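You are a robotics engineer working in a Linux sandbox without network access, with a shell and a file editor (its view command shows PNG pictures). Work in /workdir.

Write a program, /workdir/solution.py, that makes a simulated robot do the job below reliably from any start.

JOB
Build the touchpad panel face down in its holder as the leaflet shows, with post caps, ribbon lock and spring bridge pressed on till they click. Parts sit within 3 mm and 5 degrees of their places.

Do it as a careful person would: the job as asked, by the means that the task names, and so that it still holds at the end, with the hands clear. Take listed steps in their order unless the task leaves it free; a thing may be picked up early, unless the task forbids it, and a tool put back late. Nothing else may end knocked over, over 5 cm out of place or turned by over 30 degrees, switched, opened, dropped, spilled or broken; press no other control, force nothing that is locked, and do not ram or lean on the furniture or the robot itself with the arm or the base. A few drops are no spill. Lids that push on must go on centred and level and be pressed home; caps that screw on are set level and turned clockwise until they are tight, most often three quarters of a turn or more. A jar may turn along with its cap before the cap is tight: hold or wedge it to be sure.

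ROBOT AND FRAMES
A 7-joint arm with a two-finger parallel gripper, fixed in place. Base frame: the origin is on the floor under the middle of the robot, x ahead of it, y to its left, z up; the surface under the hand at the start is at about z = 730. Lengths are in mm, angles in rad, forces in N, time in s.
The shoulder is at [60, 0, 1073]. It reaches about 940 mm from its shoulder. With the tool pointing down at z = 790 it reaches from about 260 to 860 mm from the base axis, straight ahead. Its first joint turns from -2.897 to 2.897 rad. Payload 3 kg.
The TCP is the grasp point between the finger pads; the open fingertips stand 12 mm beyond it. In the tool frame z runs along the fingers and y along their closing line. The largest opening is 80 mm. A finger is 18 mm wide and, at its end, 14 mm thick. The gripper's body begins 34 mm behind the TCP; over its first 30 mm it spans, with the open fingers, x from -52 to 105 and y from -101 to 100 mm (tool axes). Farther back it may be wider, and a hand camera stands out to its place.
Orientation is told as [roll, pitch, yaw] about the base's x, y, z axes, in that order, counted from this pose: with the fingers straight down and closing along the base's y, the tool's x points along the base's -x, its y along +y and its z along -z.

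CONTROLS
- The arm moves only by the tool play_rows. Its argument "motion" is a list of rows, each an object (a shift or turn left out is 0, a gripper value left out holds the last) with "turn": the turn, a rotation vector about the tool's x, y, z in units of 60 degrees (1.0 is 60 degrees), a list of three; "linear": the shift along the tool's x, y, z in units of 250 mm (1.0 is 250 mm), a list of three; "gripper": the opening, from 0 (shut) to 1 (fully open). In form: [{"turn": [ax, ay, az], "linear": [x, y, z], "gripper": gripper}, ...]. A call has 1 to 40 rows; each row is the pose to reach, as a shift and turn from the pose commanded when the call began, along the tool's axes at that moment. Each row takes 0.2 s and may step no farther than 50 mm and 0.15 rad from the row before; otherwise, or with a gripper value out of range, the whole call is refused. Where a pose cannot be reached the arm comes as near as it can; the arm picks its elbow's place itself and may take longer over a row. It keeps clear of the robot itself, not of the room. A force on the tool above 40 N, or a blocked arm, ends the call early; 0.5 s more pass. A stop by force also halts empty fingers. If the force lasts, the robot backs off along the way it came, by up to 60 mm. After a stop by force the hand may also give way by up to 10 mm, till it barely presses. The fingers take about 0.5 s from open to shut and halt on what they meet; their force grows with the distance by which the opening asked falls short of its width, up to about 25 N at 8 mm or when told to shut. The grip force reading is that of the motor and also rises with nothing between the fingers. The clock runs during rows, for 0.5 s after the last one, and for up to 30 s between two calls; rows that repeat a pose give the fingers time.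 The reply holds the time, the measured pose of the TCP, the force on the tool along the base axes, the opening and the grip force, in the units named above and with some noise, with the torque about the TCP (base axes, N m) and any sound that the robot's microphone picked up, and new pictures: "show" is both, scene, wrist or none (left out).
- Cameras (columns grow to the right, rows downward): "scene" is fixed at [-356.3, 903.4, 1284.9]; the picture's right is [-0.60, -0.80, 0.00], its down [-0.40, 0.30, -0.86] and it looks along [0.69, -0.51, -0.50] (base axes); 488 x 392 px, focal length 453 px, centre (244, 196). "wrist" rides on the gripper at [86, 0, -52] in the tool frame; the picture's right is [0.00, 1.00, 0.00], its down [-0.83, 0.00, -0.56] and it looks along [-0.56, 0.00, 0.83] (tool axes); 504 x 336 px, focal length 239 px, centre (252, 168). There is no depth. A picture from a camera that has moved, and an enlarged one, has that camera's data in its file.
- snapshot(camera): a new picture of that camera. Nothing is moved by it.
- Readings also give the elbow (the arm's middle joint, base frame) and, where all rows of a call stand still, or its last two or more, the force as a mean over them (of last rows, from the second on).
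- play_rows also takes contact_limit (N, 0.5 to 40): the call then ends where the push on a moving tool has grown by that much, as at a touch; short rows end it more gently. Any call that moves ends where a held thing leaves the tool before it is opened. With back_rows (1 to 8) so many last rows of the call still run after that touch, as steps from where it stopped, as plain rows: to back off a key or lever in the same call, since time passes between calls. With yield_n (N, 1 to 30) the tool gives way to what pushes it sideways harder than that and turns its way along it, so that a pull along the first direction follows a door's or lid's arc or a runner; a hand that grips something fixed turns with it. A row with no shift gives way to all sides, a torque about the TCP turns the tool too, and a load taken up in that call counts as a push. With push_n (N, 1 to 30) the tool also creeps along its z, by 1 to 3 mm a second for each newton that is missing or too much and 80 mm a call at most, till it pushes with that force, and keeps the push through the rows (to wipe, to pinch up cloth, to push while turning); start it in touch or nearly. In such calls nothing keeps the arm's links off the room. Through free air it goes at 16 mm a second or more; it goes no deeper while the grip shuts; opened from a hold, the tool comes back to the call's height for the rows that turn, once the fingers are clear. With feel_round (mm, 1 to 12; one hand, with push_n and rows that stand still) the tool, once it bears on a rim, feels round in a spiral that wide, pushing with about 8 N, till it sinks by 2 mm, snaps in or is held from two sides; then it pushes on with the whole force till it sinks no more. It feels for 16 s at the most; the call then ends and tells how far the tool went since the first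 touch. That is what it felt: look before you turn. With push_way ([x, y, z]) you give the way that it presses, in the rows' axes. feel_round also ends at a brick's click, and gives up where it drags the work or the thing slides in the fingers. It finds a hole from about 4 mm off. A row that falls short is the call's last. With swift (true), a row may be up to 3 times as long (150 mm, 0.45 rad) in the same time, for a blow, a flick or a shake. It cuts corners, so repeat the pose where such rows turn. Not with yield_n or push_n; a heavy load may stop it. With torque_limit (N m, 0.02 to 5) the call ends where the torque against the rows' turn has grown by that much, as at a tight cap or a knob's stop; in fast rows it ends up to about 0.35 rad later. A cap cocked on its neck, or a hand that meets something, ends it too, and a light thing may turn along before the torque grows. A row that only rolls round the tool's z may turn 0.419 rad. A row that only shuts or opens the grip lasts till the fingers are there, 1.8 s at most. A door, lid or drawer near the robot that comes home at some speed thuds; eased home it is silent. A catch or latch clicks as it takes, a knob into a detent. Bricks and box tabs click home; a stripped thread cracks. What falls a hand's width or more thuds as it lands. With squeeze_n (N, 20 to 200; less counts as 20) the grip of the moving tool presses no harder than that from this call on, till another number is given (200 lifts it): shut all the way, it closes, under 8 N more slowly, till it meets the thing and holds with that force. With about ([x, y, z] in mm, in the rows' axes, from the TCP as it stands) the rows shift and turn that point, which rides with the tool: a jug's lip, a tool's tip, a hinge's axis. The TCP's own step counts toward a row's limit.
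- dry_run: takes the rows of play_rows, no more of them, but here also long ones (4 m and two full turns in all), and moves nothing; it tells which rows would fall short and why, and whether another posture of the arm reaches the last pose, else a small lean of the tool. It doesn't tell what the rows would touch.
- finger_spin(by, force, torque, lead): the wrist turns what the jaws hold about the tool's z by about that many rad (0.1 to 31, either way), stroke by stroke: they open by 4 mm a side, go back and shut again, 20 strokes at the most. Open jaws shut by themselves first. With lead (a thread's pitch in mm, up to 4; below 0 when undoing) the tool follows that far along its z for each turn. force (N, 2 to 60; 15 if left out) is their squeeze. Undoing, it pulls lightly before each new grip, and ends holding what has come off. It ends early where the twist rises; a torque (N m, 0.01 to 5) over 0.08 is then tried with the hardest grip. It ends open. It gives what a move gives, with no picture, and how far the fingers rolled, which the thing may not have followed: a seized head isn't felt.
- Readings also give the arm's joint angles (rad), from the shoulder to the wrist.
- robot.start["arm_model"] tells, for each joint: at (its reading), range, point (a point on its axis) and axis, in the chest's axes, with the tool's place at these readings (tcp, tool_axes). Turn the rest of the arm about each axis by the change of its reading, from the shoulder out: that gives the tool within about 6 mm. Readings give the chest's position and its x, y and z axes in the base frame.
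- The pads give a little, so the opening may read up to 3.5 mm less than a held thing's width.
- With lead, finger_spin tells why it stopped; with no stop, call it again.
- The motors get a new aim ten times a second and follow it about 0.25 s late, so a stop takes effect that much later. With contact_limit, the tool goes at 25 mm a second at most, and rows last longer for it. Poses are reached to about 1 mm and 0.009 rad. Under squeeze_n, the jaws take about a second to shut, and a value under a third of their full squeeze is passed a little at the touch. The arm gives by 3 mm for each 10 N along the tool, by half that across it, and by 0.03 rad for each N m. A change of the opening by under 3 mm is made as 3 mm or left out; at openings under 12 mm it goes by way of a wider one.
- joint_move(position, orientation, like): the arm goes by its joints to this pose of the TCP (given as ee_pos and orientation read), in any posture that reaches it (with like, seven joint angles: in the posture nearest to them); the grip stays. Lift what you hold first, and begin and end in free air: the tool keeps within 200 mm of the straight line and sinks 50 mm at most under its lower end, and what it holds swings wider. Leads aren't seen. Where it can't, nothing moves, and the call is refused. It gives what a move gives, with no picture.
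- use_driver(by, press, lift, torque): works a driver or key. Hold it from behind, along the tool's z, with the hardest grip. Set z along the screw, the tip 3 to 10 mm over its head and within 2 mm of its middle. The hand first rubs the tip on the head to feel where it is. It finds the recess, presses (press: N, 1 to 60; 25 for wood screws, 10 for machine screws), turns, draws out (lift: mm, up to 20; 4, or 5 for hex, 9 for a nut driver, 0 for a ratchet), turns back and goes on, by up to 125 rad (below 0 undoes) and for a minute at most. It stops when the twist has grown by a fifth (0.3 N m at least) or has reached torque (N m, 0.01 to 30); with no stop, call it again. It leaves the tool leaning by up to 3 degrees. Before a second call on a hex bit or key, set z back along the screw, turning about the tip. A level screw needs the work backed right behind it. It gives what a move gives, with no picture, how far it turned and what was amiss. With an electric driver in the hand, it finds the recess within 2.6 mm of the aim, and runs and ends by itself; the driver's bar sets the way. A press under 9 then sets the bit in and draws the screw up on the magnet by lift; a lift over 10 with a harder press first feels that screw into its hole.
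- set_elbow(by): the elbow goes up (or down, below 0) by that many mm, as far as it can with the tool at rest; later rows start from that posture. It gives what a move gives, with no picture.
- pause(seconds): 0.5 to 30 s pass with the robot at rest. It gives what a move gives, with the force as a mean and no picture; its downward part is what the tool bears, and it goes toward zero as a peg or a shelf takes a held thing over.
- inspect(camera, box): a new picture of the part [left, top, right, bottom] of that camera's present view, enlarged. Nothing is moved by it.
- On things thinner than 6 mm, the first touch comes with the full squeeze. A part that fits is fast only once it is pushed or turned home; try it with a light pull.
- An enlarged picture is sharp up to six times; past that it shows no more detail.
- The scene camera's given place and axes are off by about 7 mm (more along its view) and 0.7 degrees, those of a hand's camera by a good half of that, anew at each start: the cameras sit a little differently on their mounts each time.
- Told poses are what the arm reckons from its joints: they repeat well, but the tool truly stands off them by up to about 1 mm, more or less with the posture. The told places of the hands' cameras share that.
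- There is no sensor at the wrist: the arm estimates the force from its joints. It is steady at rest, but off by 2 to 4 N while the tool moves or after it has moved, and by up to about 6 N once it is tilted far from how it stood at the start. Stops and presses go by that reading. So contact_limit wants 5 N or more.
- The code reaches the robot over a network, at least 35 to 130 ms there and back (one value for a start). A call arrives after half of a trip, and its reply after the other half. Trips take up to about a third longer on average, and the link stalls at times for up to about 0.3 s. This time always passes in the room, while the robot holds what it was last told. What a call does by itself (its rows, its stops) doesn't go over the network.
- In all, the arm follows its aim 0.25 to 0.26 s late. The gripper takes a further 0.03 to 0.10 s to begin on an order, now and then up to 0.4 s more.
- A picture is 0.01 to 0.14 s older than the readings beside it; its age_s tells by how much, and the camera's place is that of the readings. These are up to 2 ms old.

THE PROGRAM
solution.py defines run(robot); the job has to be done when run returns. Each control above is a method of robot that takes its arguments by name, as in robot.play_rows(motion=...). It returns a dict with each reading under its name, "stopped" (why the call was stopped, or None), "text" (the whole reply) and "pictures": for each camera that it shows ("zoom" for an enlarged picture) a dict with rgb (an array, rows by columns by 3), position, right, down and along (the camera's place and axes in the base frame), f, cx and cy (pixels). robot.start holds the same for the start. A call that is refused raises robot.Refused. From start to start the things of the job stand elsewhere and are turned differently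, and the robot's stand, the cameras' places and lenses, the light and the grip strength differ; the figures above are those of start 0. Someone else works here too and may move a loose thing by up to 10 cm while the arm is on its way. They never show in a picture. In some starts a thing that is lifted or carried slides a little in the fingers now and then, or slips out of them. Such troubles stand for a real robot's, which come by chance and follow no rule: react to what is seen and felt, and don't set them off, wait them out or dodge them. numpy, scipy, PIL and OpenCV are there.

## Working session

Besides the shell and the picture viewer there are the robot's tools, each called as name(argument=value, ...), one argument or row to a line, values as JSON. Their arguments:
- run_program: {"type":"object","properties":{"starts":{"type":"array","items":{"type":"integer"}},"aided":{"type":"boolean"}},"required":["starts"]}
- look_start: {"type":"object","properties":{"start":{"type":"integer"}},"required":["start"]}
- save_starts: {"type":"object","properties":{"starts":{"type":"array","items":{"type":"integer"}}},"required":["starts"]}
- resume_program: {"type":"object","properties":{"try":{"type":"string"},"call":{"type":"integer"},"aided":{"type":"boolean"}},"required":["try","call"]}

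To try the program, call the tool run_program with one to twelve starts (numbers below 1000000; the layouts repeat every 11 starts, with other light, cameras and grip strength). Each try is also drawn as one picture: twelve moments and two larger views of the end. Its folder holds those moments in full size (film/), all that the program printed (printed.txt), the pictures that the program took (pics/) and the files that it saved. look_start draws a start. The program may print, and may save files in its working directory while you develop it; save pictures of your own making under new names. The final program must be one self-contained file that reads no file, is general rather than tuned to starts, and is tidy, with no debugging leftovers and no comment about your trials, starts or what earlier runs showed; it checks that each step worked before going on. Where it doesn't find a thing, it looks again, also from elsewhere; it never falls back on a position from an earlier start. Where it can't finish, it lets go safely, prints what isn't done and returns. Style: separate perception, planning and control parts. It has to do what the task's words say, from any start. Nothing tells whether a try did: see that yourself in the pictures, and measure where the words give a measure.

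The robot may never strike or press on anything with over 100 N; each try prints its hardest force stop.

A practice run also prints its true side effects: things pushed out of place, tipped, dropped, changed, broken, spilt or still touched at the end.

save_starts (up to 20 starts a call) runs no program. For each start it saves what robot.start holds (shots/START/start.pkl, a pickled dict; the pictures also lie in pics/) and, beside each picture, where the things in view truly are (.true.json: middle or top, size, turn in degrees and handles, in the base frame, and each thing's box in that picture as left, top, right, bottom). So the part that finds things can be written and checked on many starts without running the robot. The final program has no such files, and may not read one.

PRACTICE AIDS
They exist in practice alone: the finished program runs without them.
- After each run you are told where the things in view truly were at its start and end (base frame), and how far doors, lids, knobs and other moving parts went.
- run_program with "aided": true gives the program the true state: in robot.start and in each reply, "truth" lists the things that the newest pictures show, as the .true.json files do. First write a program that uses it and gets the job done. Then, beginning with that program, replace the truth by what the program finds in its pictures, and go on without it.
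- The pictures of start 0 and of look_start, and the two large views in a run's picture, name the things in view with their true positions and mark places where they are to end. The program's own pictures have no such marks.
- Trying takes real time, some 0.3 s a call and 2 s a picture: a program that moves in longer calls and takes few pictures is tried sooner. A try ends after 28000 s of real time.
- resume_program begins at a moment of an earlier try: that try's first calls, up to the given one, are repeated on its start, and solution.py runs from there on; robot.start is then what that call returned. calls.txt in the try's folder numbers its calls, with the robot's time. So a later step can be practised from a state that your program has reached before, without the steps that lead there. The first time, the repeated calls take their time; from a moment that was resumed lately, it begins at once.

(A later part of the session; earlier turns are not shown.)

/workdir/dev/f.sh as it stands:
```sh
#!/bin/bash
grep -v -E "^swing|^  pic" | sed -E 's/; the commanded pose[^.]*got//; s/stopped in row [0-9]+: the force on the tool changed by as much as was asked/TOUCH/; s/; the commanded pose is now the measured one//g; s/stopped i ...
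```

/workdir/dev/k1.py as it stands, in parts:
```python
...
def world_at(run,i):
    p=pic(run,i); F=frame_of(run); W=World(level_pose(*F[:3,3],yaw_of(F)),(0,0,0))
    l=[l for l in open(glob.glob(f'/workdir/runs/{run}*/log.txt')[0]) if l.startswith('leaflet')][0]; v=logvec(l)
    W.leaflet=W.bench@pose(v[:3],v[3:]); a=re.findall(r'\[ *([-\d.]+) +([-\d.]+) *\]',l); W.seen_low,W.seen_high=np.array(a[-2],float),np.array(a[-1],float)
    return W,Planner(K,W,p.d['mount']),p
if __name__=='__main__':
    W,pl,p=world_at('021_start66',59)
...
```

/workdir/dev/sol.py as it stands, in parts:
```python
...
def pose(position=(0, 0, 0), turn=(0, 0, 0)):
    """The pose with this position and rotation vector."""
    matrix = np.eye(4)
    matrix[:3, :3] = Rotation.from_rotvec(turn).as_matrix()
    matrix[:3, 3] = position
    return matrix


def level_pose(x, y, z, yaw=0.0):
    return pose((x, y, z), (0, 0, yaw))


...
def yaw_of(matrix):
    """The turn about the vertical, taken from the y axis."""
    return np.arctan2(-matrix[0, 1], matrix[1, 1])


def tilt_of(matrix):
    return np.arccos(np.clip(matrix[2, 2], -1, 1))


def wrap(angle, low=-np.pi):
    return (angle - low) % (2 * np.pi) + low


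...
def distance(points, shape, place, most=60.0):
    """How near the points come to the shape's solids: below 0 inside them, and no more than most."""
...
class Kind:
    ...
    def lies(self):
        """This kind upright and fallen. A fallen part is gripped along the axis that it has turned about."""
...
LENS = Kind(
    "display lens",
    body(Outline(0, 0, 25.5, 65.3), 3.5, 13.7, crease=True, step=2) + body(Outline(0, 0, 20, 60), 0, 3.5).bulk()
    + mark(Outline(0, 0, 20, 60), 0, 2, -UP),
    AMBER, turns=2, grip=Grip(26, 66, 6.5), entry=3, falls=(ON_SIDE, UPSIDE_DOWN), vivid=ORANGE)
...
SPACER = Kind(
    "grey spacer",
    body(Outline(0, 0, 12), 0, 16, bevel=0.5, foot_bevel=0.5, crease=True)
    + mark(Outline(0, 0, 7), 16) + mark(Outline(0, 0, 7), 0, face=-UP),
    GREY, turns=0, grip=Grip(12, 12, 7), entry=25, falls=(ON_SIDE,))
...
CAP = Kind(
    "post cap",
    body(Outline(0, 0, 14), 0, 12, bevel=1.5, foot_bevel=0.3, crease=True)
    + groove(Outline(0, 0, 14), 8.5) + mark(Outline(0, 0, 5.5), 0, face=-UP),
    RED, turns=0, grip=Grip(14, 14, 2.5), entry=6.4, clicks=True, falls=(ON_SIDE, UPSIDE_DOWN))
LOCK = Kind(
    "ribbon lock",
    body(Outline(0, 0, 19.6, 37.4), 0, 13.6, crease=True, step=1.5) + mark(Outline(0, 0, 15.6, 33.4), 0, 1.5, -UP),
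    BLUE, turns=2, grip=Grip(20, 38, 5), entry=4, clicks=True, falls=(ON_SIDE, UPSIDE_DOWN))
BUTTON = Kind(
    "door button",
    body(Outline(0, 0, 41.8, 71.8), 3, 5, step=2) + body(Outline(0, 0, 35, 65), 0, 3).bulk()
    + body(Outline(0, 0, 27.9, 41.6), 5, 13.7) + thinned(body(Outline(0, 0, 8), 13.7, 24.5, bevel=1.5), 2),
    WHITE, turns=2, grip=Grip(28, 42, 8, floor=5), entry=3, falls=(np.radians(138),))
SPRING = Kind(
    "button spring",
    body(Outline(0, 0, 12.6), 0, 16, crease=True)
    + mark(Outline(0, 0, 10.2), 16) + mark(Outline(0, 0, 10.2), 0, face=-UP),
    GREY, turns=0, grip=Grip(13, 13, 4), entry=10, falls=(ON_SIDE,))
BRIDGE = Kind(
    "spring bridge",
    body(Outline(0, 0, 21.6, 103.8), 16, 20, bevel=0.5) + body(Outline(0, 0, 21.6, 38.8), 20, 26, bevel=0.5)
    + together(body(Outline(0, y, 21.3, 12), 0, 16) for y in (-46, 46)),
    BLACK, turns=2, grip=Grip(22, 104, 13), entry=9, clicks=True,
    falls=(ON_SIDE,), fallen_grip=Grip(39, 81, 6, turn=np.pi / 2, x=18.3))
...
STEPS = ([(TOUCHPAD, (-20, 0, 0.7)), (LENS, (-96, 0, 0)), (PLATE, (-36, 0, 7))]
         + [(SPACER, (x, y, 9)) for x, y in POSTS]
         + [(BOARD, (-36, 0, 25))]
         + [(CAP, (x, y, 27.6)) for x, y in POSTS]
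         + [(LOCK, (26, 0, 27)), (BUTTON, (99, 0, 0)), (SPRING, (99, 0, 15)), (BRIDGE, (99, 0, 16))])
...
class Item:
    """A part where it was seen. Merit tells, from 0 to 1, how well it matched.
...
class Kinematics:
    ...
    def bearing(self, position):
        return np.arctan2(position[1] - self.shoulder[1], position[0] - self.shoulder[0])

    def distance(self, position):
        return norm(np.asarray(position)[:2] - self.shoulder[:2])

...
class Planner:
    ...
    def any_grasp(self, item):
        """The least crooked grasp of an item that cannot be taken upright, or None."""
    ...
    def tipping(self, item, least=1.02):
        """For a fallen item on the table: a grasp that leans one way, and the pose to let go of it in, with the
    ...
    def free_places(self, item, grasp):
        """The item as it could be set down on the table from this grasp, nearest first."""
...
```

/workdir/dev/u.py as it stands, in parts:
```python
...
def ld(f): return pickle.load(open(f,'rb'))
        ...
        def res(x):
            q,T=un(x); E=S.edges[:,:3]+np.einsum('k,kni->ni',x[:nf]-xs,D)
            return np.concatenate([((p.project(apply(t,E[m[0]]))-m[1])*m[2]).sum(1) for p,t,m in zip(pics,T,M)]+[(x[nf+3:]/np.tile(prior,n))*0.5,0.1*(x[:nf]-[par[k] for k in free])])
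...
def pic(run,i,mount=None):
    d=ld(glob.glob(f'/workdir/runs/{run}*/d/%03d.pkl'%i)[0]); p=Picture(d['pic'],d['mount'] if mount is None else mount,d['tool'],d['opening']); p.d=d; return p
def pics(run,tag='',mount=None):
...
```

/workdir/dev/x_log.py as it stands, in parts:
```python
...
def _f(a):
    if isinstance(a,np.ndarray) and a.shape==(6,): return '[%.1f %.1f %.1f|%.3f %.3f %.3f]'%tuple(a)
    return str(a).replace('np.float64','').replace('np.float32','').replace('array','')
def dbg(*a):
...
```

```bash
cd /workdir/dev; cat q7.py | head -40; ls ../runs/028_start100/d | wc -l; grep -E "^(stock|leaflet|fetch)" ../runs/028_start100/log.txt | ./f.sh 250
```

```text
from k1 import *
W,pl,p=world_at('027_start88',20)
W.built=[Item(k,W.frame@pose(s)) for k,s in STEPS[:4]]
for kind in (SPACER.lies[1],CAP.lies[1],CAP.lies[2],LOCK.lies[1],LENS.lies[1],LENS.lies[2],BRIDGE.lies[1],BUTTON.lies[1]):
  print(kind.name,round(tilt_of(kind.lie),2),kind.grip)
  for r in ():
    out=[]
    for yaw in (0,.5,1,1.57,3.14):
        az=0.3; it=Item(kind,level_pose(60+r*np.cos(az),r*np.sin(az),W.table_z,az+yaw)@kind.lie)
        t=time.time(); res=pl.tipping(it,0.1); t=time.time()-t
        out.append(None if res is None else round(float(tilt_of(it.pose)-tilt_of(res[1])),2))
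    print('  ',r,out,round(t,2))
  it=Item(kind,W.bench@level_pose(-194,-47,0,.3)@kind.lie); t=time.time(); g=pl.any_grasp(it); r=pl.resting_place(it,g,W.frame)
  print('   rest',None if r is None else apply(inverse(W.bench),r[:3,3]).round(),round(time.time()-t,1))
100
leaflet [16.2 196.5 0.0|0.000 0.000 0.024] [-796.892 -259.532] [543.207 419.14 ]
stock backing plate [[-391.0, 123.0], 0.84]
stock circuit board [[-187.0, -155.0], 0.81]
stock touchpad [[218.0, 92.0], 0.92]
stock door button [[373.0, 111.0], 0.88]
stock spring bridge [[226.0, -58.0], 0.78]
stock display lens [[-356.0, -36.0], 0.68]
stock ribbon lock [[381.0, -101.0], 0.99]
stock post cap [[46.0, -112.0], 0.77, [401.0, -198.0], 0.76, [-17.0, -165.0], 0.61, [7.0, 88.0], 0.43]
stock grey spacer [[-248.0, -41.0], 0.87, [96.0, -144.0], 0.82, [123.0, -218.0], 0.77, [-1.0, 156.0], 0.71, [469.0, -57.0], 0.61]
fetch touchpad  [218.  92.   0.]
fetch display lens  [-356.  -36.    0.]
fetch backing plate  [-391.  123.    0.]
fetch grey spacer  [ -1. 156.   0.]
fetch grey spacer  [-248.  -41.    0.]
fetch grey spacer  [  96. -144.    0.]
fetch grey spacer  [ 123. -218.    0.]
fetch grey spacer  [ 104. -147.    0.]
fetch circuit board  [-187. -155.    0.]
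fetch post cap  [ 7. 88.  0.]
fetch post cap  [ -17. -165.    0.]
fetch post cap  [  46. -112.    0.]
```

```bash
cd /workdir/dev; cat > r1.py <<'EOF'
from k1 import *
KINDS={k.name:k for k,_ in STEPS}
def world_truth(run,i,nb,skip=None):
    W,pl,p=world_at(run,i)
    W.built=[Item(k,W.frame@pose(s)) for k,s in STEPS[:nb]]
    last={}
    T=[]
    for j in range(i+1):
        d=ld(glob.glob(f'/workdir/runs/{run}*/d/%03d.pkl'%j)[0])
    return W,pl,p
if __name__=='__main__':
  for run,nb,loose,at in (('028_start100',10,[('door button',832,178,145),('post cap',634,-60,0),('ribbon lock',689,22,-45),('spring bridge',608,163,93),('button spring',780,-10,0)],(419,266,-73)),
    ('028_start91',9,[('door button',695,104,-131),('post cap',445,138,0),('post cap',449,243,0),('ribbon lock',262,316,126),('spring bridge',555,222,46),('button spring',729,217,0)],(487,568,-10))):
    W,pl,p=world_truth(run,90,nb)
    W.loose=[Item(KINDS[n],level_pose(x,y,W.table_z,np.radians(a))) for n,x,y,a in loose]
    kind=CAP.lies[1]
    for yaw in (0,90,180,270):
        it=Item(kind,level_pose(*at[:2],W.table_z,np.radians(at[2]+yaw))@kind.lie)
        g=pl.any_grasp(it); t=time.time(); res=pl.tipping(it,0.1)
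        print(run,yaw,'tip here',None if res is None else round(float(tilt_of(it.pose)-tilt_of(res[1])),2),g.dbg)
        out=[]
        for m in islice(pl.free_places(it,g),0,400,10):
            r=pl.tipping(m,0.1); out.append((int(K.distance(m.pose[:3,3])),round(wrap(yaw_of(m.base)-K.bearing(m.pose[:3,3])),1),None if r is None else round(float(tilt_of(m.pose)-tilt_of(r[1])),2)))
        print(str(out).replace('np.float64',''),round(time.time()-t))
EOF
python3 r1.py
```

```text
028_start100 0 tip here 0.7 ([0.0, 0.0, 0.0, 0.0, 0.0, 0.0, 12.0], 1.4)
[(429, (-1.9), 0.8), (432, (-1.9), 0.8), (409, (-1.9), 0.8), (413, (-1.9), 1.0), (404, (-1.9), 0.8), (417, (-1.9), 1.1), (442, (-1.9), 0.85), (423, (-1.9), 1.1), (448, (-1.9), 1.1), (432, (-2.5), 1.1), (458, (-2.5), 1.05), (433, (-1.3), 1.1), (460, (-1.3), 1.1), (433, (-3.1), 0.9), (458, (-3.1), 0.95), (407, (-0.7), 0.95), (422, (-2.5), 1.05), (459, (-1.3), 0.9), (484, (-1.9), 0.95), (491, (-2.5), 0.75), (428, (-1.3), 1.1), (492, (-1.3), 1.0), (498, (-3.1), 1.1), (507, (-0.7), 1.1), (554, (-2.5), 1.1), (526, (-2.5), 1.05), (567, (-1.3), 1.0), (506, (-3.1), 1.1), (524, (-3.1), 1.1), (709, (-3.1), 0.45), (663, (-2.5), 0.7), (558, (-1.9), 0.85), (555, (-3.1), 1.1), (539, (-3.1), 1.0), (524, (-3.1), 1.0), (681, (-2.5), 0.65), (513, (-2.5), 1.1), (531, (-2.5), 1.1), (459, (-2.5), 1.1), (589, (-0.7), 1.1)] 27
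028_start100 90 tip here 0.8 ([3.14, 0.0, 0.0, 0.0, 0.0, 0.0, 12.0], 0.9)
[(421, (-0.3), 0.95), (425, (-0.3), 0.85), (398, (-0.4), 1.0), (405, (-0.4), 1.0), (397, (-0.4), 1.0), (416, (-0.3), 0.95), (434, (-0.3), 0.95), (416, (-0.3), 0.95), (441, (-0.3), 1.1), (417, (-0.3), 0.95), (448, (-0.3), 1.05), (419, (-0.3), 0.95), (458, (-1.0), 1.1), (424, (-1.0), 0.85), (448, (-1.0), 1.1), (408, (-1.0), 1.05), (433, (-1.0), 0.95), (466, (0.3), 0.95), (417, (-0.3), 1.1), (461, (-0.3), 1.1), (480, (-0.3), 1.1), (504, (-0.3), 1.1), (468, (-0.3), 1.1), (487, (-0.3), 1.1), (506, (-0.3), 0.9), (532, (-0.3), 1.1), (500, (-0.3), 1.1), (476, (-0.3), 1.1), (494, (-0.3), 1.1), (442, (-1.0), 1.1), (655, (-1.0), 1.1), (546, (-1.0), 1.05), (699, (0.3), 0.4), (584, (-1.0), 0.75), (704, (0.3), 0.35), (484, (-0.3), 1.1), (466, (-0.3), 1.1), (601, (-0.3), 0.45), (448, (-0.3), 1.1), (661, (0.3), 0.6)] 29
028_start100 180 tip here 0.7 ([3.14, 0.0, 0.0, 0.0, 0.0, 0.0, 12.0], 1.4)
[(425, (1.3), 0.8), (422, (1.3), 0.8), (433, (1.3), 1.05), (402, (1.3), 0.8), (413, (1.3), 1.1), (438, (1.3), 0.85), (419, (1.3), 1.05), (444, (1.3), 1.1), (420, (1.3), 0.65), (451, (1.3), 1.1), (421, (1.3), 0.8), (456, (0.7), 1.0), (420, (0.7), 0.55), (453, (1.9), 1.1), (402, (0.0), 1.1), (436, (2.5), 0.9), (476, (2.5), 1.1), (477, (0.7), 0.95), (421, (1.3), 1.1), (492, (1.3), 0.95), (443, (0.7), 1.1), (431, (1.9), 1.1), (523, (1.9), 1.0), (475, (1.9), 0.95), (486, (0.0), 1.1), (505, (0.0), 1.1), (663, (2.4), 1.0), (538, (2.5), 1.1), (516, (1.3), 1.1), (477, (0.7), 1.1), (468, (2.5), 1.1), (703, (0.0), 0.4), (520, (1.9), 1.05), (697, (0.6), None), (542, (2.5), 1.1), (560, (1.3), 1.05), (575, (1.3), 0.85), (716, (0.6), 0.7), (689, (0.0), 1.05), (568, (0.0), 1.0)] 27
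028_start100 270 tip here 0.8 ([0.0, 0.0, 0.0, 0.0, 0.0, 0.0, 12.0], 0.9)
[(432, (2.8), 0.95), (430, (2.8), 1.0), (440, (2.8), 0.95), (416, (2.8), 1.05), (421, (2.8), 1.05), (446, (2.8), 0.95), (427, (2.8), 1.05), (452, (2.8), 1.1), (433, (2.8), 1.1), (459, (2.8), 1.05), (438, (2.2), 1.1), (465, (2.2), 1.1), (449, (-2.9), 1.1), (431, (2.2), 0.85), (414, (-2.9), 1.1), (467, (-2.9), 0.95), (442, (-2.9), 0.9), (417, (1.6), 1.1), (486, (2.2), 1.1), (513, (2.2), 1.1), (489, (2.2), 1.0), (497, (2.2), 1.1), (541, (2.2), 1.1), (477, (2.2), 1.1), (459, (2.2), 1.1), (515, (2.2), 1.05), (534, (2.2), 1.05), (553, (2.2), 1.05), (715, (-2.9), 0.4), (553, (-2.3), 1.05), (537, (-2.3), 1.1), (506, (-2.9), 0.9), (521, (2.2), 1.05), (680, (2.2), 1.1), (722, (-2.9), 0.55), (587, (1.6), 0.95), (727, (2.8), 0.6), (580, (-2.9), 1.1), (567, (-2.9), 0.9), (583, (-2.9), 1.1)] 28
028_start91 0 tip here None ([4.45, 0.0, 0.0, 0.0, 0.0, 0.0, 12.0], 2.6)
[(733, (-1.7), None), (730, (-2.3), 0.5), (731, (-1.1), 0.8), (697, (-1.7), 1.1), (754, (-0.5), 0.9), (717, (-0.5), 1.05), (699, (-0.5), 1.1), (636, (-0.5), 0.75), (753, (-2.3), 0.6), (672, (-2.3), 0.7), (628, (-2.3), 0.75), (699, (-2.3), 0.85), (681, (-2.3), 0.95), (734, (0.1), 0.95), (726, (-2.3), 0.75), (708, (-2.3), 0.8), (609, (0.1), 1.0), (761, (0.1), 0.85), (743, (0.1), 0.9), (726, (-0.5), 1.0), (592, (-0.5), 1.1), (718, (-2.3), 0.75), (656, (-2.3), 1.05), (763, (-2.3), 0.55), (680, (-1.1), 0.2), (742, (-1.7), 1.1), (553, (-1.7), 0.8), (636, (-1.7), 1.1), (442, (-1.7), 0.3), (648, (-2.3), 0.9), (656, (0.1), 1.05), (427, (-2.3), 0.65), (557, (0.1), 1.0), (612, (-0.5), 1.1), (702, (-0.5), 0.55), (419, (-1.1), 1.0), (685, (-1.1), 0.35), (646, (-1.7), 1.1), (669, (-1.7), 1.0), (466, (-0.5), 1.05)] 27
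028_start91 90 tip here None ([2.88, 0.0, 0.0, 0.0, 0.0, 0.0, 12.0], 1.6)
[(721, (-0.1), 0.4), (746, (1.7), 0.9), (746, (-0.1), 0.9), (710, (-0.7), 0.9), (674, (-0.7), 1.1), (742, (1.7), 1.1), (660, (1.7), 1.1), (687, (1.7), 1.1), (744, (0.5), 0.55), (726, (0.5), 0.6), (624, (1.7), 0.9), (651, (1.7), 1.1), (752, (0.5), 0.5), (734, (0.5), 0.6), (692, (0.5), 0.75), (675, (1.1), 0.75), (700, (-0.7), 1.1), (615, (1.7), 1.05), (643, (1.7), 1.1), (750, (1.7), 1.1), (663, (-0.1), 1.05), (564, (-0.1), 0.75), (620, (-0.7), 1.1), (659, (-0.7), 1.1), (639, (-0.7), 1.0), (575, (-0.7), 1.1), (437, (-0.7), 0.85), (553, (1.7), 0.95), (680, (1.7), 1.1), (702, (0.5), 0.7), (520, (0.5), 0.8), (718, (-0.1), 1.0), (603, (1.1), 0.95), (419, (1.1), 0.8), (499, (1.7), 0.85), (563, (1.7), 1.05), (707, (1.7), 1.1), (612, (0.5), 1.05), (624, (-0.1), 1.0), (684, (-0.1), 1.05)] 29
028_start91 180 tip here None ([1.31, 0.0, 0.0, 0.0, 0.0, 0.0, 12.0], 2.6)
[(732, (1.5), None), (722, (0.9), 0.45), (736, (2.1), 0.8), (696, (1.5), 1.1), (765, (2.7), 0.9), (728, (2.7), 1.05), (710, (2.7), 1.1), (647, (2.7), 0.75), (754, (2.7), 0.95), (668, (1.5), 1.0), (623, (1.5), 0.95), (650, (1.5), 0.95), (676, (1.5), 1.1), (697, (1.5), 0.25), (635, (2.1), 1.1), (662, (2.1), 1.1), (591, (2.1), 1.05), (766, (1.5), 1.1), (748, (1.5), 1.1), (701, (1.5), 0.7), (737, (-3.0), 1.0), (669, (-3.0), 0.8), (717, (2.1), 1.1), (647, (2.1), 1.1), (655, (2.1), 1.1), (761, (2.1), 1.05), (687, (1.5), 1.0), (740, (1.5), 1.1), (679, (1.5), 1.1), (441, (1.5), 0.35), (611, (2.7), 1.0), (729, (2.7), 1.05), (525, (1.5), 0.75), (451, (0.9), 0.65), (418, (0.9), 1.0), (589, (1.5), 1.1), (630, (1.5), 1.1), (462, (1.5), 1.1), (718, (2.7), 0.5), (531, (0.9), 1.1)] 29
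028_start91 270 tip here None ([6.02, 0.0, 0.0, 0.0, 0.0, 0.0, 12.0], 1.6)
[(733, (3.0), 0.4), (745, (-1.5), 0.9), (758, (3.0), 0.9), (719, (2.4), 0.9), (759, (-1.5), 0.9), (740, (-1.5), 1.1), (659, (-1.5), 1.1), (686, (-1.5), 1.1), (647, (-2.7), 0.65), (674, (-2.7), 0.8), (629, (-2.7), 0.75), (656, (-2.7), 0.85), (757, (-1.5), 1.1), (677, (-1.5), 1.1), (638, (-2.7), 0.95), (710, (-2.7), 0.7), (770, (-2.1), 0.7), (619, (2.4), 1.1), (682, (2.4), 0.8), (641, (-1.5), 1.1), (669, (-1.5), 1.1), (597, (-1.5), 1.05), (707, (-2.7), 0.7), (655, (-2.1), 1.1), (763, (2.4), 0.95), (746, (2.4), 1.0), (584, (2.4), 1.1), (648, (2.4), 1.0), (728, (2.4), 1.1), (446, (2.4), 0.85), (630, (-2.7), 0.8), (712, (-2.7), 0.7), (691, (-2.1), 0.85), (595, (2.4), 1.1), (567, (2.4), 1.1), (674, (-2.7), 0.85), (611, (-2.7), 0.95), (541, (-2.7), 1.1), (651, (3.0), 1.0), (652, (-2.1), 1.1)] 28
```

```bash
cd /workdir/dev; cat > r2.py <<'EOF'
from k1 import *
W,pl,p=world_at('028_start100',20)
W.built=[Item(k,W.frame@pose(s)) for k,s in STEPS[:4]]
for kind in (SPACER.lies[1],SPRING.lies[1],CAP.lies[1],CAP.lies[2],LOCK.lies[1],LOCK.lies[2],LENS.lies[1],LENS.lies[2],BRIDGE.lies[1],BUTTON.lies[1]):
  print(kind.name,round(tilt_of(kind.lie),2),kind.grip)
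  for r in (450,600):
    out=[]
    for yaw in (0,.8,1.57,3.14):
        az=-0.1; it=Item(kind,level_pose(60+r*np.cos(az),r*np.sin(az),W.table_z,az+yaw)@kind.lie)
        t=time.time(); res=pl.tipping(it,0.1); t=time.time()-t
        out.append(None if res is None else round(float(tilt_of(it.pose)-tilt_of(res[1])),2))
    print('  ',r,out,round(t,2))
EOF
python3 r2.py; cat ../runs/028_start92/log.txt | ./f.sh 170 | awk '/INJECT door/{f=1} f' | grep -v -E "^(soft|stock|again|leaflet)" | head -50;  cat ../runs/028_start92/log.txt | ./f.sh 170 | grep -B12 -A6 FORCESTOP
```

```text
grey spacer 1.57 Grip(width=np.float64(12.0), length=np.float64(16.0), tips=2.5, turn=1.5707963267948966, x=0.0, floor=0.0)
   450 [1.1, 1.1, 1.1, 1.1] 0.42
   600 [0.9, 1.1, 0.95, 0.9] 0.39
button spring 1.57 Grip(width=np.float64(12.6), length=np.float64(16.0), tips=2.5, turn=1.5707963267948966, x=0.0, floor=0.0)
   450 [1.1, 1.1, 1.1, 1.1] 0.44
   600 [0.9, 1.1, 0.95, 0.9] 0.38
post cap 1.57 Grip(width=np.float64(14.0), length=np.float64(12.000000000000004), tips=2.5, turn=1.5707963267948966, x=0.0, floor=0.0)
   450 [1.1, 1.1, 1.1, 1.1] 0.41
   600 [0.9, 1.1, 0.95, 0.9] 0.37
post cap 3.14 Grip(width=np.float64(14.0), length=np.float64(14.000000000000002), tips=2.5, turn=1.5707963267948966, x=0.0, floor=0.0)
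   450 [1.1, 1.1, 1.1, 1.1] 1.76
   600 [1.1, 1.1, 1.1, 1.1] 1.57
ribbon lock 1.57 Grip(width=np.float64(37.4), length=np.float64(13.600000000000003), tips=np.float64(3.8000000000000025), turn=1.5707963267948966, x=0.0, floor=0.0)
   450 [1.1, 1.1, 1.1, 1.1] 0.44
   600 [0.9, 1.1, 0.95, 0.9] 0.4
ribbon lock 3.14 Grip(width=np.float64(37.4), length=np.float64(19.6), tips=2.5, turn=1.5707963267948966, x=0.0, floor=0.0)
   450 [1.1, 1.1, 1.1, 1.1] 0.42
   600 [0.9, 1.1, 0.95, 0.9] 0.39
display lens 1.57 Grip(width=np.float64(65.3), length=np.float64(13.700000000000005), tips=np.float64(6.750000000000002), turn=1.5707963267948966, x=0.0, floor=0.0)
   450 [1.15, 1.15, 1.15, 1.15] 0.43
   600 [0.9, 1.15, 0.95, 0.9] 0.42
display lens 3.14 Grip(width=np.float64(65.3), length=np.float64(25.5), tips=2.5, turn=1.5707963267948966, x=0.0, floor=0.0)
   450 [1.1, 1.1, 1.1, 1.1] 0.42
   600 [0.9, 1.1, 0.95, 0.9] 0.4
spring bridge 1.57 Grip(width=39, length=81, tips=6, turn=1.5707963267948966, x=18.3, floor=0.0)
   450 [1.15, 1.15, 1.15, 1.1] 0.41
   600 [0.8, 1.15, 1.0, 0.95] 0.43
door button 2.41 Grip(width=np.float64(71.8), length=np.float64(33.05829465592697), tips=np.float64(10.319482923049776), turn=1.5707963267948966, x=0.0, floor=0.0)
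   450 [1.15, 1.15, 1.2, 1.15] 0.45
   600 [0.9, 1.2, 0.95, 0.9] 0.42
INJECT door button 0.72 65
DROPPED door button None [113.591 -25.165  81.496]
FAIL the door button slipped out of the fingers
placed [-0.0 -0.0 0.0|0.000 0.000 0.000] 0.38 194 1.0 0.3 0 T-22.7 -72.7 9.1 yaw 0 tilt 32
placed [-0.0 -0.0 0.0|0.000 0.000 0.000] 0.32 393 1.0 0.33 0 T-22.7 -72.7 9.1 yaw 0 tilt 32
combed [[134.0, -68.0, 22.0], 0.56, 0.63, [76.0, -27.0, 9.0], 1.91, 0.52]
identified [133. -63.  13.] 2.59 0.69 0.95, 228, 0.91, 0.85, 4.7 T-2.3 -4.5 8.1 yaw -0 tilt 32
recover [3.14, 0.7, 0.0, 0.18, 0.0, 0.0, 12.0], 4.1 False
FAIL there is no room to set down the door button
combed [[89.0, -43.0, 21.0], 2.61, 0.54, [141.0, -65.0, 16.0], 2.41, 0.49, [93.0, 46.0, 20.0], 2.41, 0.44, [142.0, -19.0, 10.0], 2.41, 0.38]
identified [ 74. -49.  18.] 2.4 0.37 0.65, 161, 0.43, 1.0, 8.4 T29.8 -56.1 3.6 yaw 90 tilt 32
identified [133. -62.  13.] 2.58 0.7 0.95, 228, 0.91, 0.85, 4.4 T-2.4 -4.7 8.5 yaw -0 tilt 32
recover [3.14, 0.4, 0.0, 0.18, 0.25, 0.0, 12.0], 4.6 False
take 796.7 [-0.7 0.0 -4.5|0.006 -0.004 0.001] 79.6 0.0 TOUCH
FAIL the door button could not be gripped
combed [[142.0, -64.0, 16.0], 2.41, 0.5, [93.0, -56.0, 28.0], 2.59, 0.47, [111.0, 50.0, 20.0], 2.41, 0.41, [142.0, -7.0, 19.0], 2.21, 0.39]
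identified [133. -63.  13.] 2.58 0.7 0.95, 228, 0.91, 0.85, 4.6 T-2.4 -4.6 8.3 yaw -0 tilt 32
recover [3.14, 0.4, 0.0, 0.18, 0.25, 0.0, 12.0], 4.6 True
take 867.2 [0.0 0.1 -4.2|-0.001 -0.004 0.002] 79.6 0.0 TOUCH
FAIL the door button could not be gripped
combed [[89.0, -43.0, 21.0], 2.61, 0.55, [138.0, -73.0, 19.0], 2.77, 0.5, [113.0, 50.0, 20.0], 2.41, 0.43, [142.0, -19.0, 10.0], 2.41, 0.39]
identified [ 76. -47.  20.] 0.58 0.27 0.52, 269, 0.44, 0.85, 11.3 T26.6 -55.5 1.4 yaw -85 tilt 32
identified [134. -68.  21.] 0.56 0.64 0.84, 393, 0.91, 0.85, 13.1 T0.6 -0.3 0.0 yaw -0 tilt 32
recover [3.14, -0.3, 0.0, 0.0, 0.0, 0.0, 12.0], 2.0 False
take 943.1 [-0.5 -0.1 -0.4|0.002 -0.000 -0.005] 27.2 25.8 None
set down [0.6 0.3 -0.6|-0.001 -0.007 -0.002] [ 140. -120.   -6.] 0.0
combed [[140.0, -119.0, 6.0], 0.0, 0.71, [123.0, -43.0, 37.0], 2.45, 0.42]
identified [ 140. -120.    6.] 0.0 0.72 0.81, 392, 0.89, 1.0, 45.1 T-0.1 -0.0 0.5 yaw 0 tilt 0
recover [3.14, 0.0, 0.0, 0.0, 0.0, 0.0, 12.0], 1.1 False
fetch door button  [ 140. -120.    0.]
examined door button [-0.0 -0.5 0.0|0.000 0.000 -0.007] True T-0.5 0.2 0.6 yaw 1 tilt 0
take 987.8 [-0.8 0.1 0.1|-0.002 -0.007 -0.000] 27.2 25.8 None
held [0.2 0.0 -0.8|0.003 -0.021 -0.002] 0.71 120 T0.5 -0.1 -0.5 yaw 0 tilt 0
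held [-0.1 -0.0 0.5|0.003 0.037 0.003] 0.79 117 T0.3 -0.4 -0.6 yaw 0 tilt 0
local frame [0.0 1.3 -0.0|-0.000 0.000 0.000] 0.9 101
hover 995.9 [-0.1 -0.1 5.7|-0.001 0.003 -0.003] F [0.0, 0.5, 0.4] 27.2  stops so far: 1, the hardest at 49 N
lower 997.6 [-0.2 -0.2 0.7|0.001 0.001 -0.003] F [-0.1, 0.5, 0.7] 27.2 TOUCH
placed [0.1 0.2 -0.2|0.002 0.001 -0.002] 0.81 195 1.0 0.67 0 T-0.6 -0.6 0.7 yaw 0 tilt 0
STEP button spring 99, 0, 15 1001.8
fetch button spring  [182.  13.   0.]
coil 0.25
examined button spring [0.3 -0.1 0.0|0.000 0.000 -0.000] True T0.6 -0.4 0.4 yaw 0 tilt 0
take 1011.4 [-0.1 0.5 -0.3|0.002 0.002 -0.000] 12.9 17.5 None
held [0.1 0.0 0.4|-0.004 0.011 -0.000] 0.73 70 T-0.8 -0.6 -0.4 yaw 0 tilt 0
held [0.1 0.3 0.5|-0.003 -0.000 0.000] 0.72 71 T-0.2 -0.2 -0.6 yaw 0 tilt 0
local frame [-0.3 0.4 0.0|0.000 -0.000 0.001] 1.0 19
hover 1019.3 [-0.1 -0.1 13.8|0.000 0.000 0.000] F [-0.1, 0.9, 1.4] 12.9  stops so far: 1, the hardest at 49 N
lower 1021.5 [0.2 -0.4 0.1|0.000 0.000 0.000] F [0.8, 1.1, 1.9] 12.9 TOUCH
placed [0.1 0.5 0.1|-0.000 0.001 -0.000] 0.83 95 1.0 0.99 0 T1.3 0.3 0.4 yaw 0 tilt 0
STEP spring bridge 99, 0, 16 1025.6
STEP post cap 49, -43, 27.6 545.9
fetch post cap  [253. -43.   0.]
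again post cap 16 [1.1, 0.79, [0.88, 0.9 , 0.94, 1.  , 1.  , 4.53], 1.1, 0.79, [0.88, 0.9 , 0.94, 1.  , 1.  , 4.53]]
examined post cap [0.8 0.6 0.0|0.000 0.000 0.000] True T0.7 -0.3 0.4 yaw 0 tilt 0
soft 13.3 [-0.1  0.   0.3] 
take 556.2 [0.2 0.2 0.4|0.005 0.003 0.001] 13.3 16.7 None
held [-0.2 0.0 -0.1|0.000 0.012 -0.000] 0.63 54 T-0.4 -0.7 -0.4 yaw 0 tilt 0
held [-0.1 0.0 -0.1|-0.000 0.010 -0.000] 0.58 53 T-0.6 -0.6 -0.5 yaw 0 tilt 0
local frame [0.8 0.7 0.1|0.000 -0.000 0.000] 0.53 64
hover 566.0 [-0.5 -0.1 10.0|0.001 -0.002 -0.000] F [-1.9, 1.1, 1.1] 13.3  
lower 568.2 [0.5 -0.2 0.9|0.001 -0.002 -0.000] F [-0.7, 1.4, 0.9] 13.3 TOUCH
push 570.4 [1.5 -0.3 -2.6|0.002 -0.008 0.002] F [-7.5, -6.2, 27.0] 13.5  heard: snap
FORCESTOP 571.2 stops so far: 1, the hardest at 49 N ['insert', 'ease', 'shift', 'move', 'play'] stopped in row 2: the force on the tool passed its limit at 49 N the read
placed [0.4 -0.4 -0.3|-0.001 -0.000 0.000] 0.81 89 1.0 0.84 0 T1.1 0.3 0.8 yaw 0 tilt 0
STEP post cap 49, 43, 27.6 575.7
fetch post cap [-1.06, 0.3, 0.0, 0.0, 0.0, 0.0, 12.0], 1.7 [186. 157.   0.]
again post cap 16 [0.8, 0.79, [0.84, 0.89, 1.  , 1.  , 1.  , 4.59], 0.8, 0.79, [0.84, 0.89, 1.  , 1.  , 1.  , 4.59]]
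examined post cap [0.5 0.6 0.0|0.000 0.000 -0.000] True T0.9 -0.1 0.4 yaw 0 tilt 0
soft 13.1 [ 0.1  0.  -0.2] 
```

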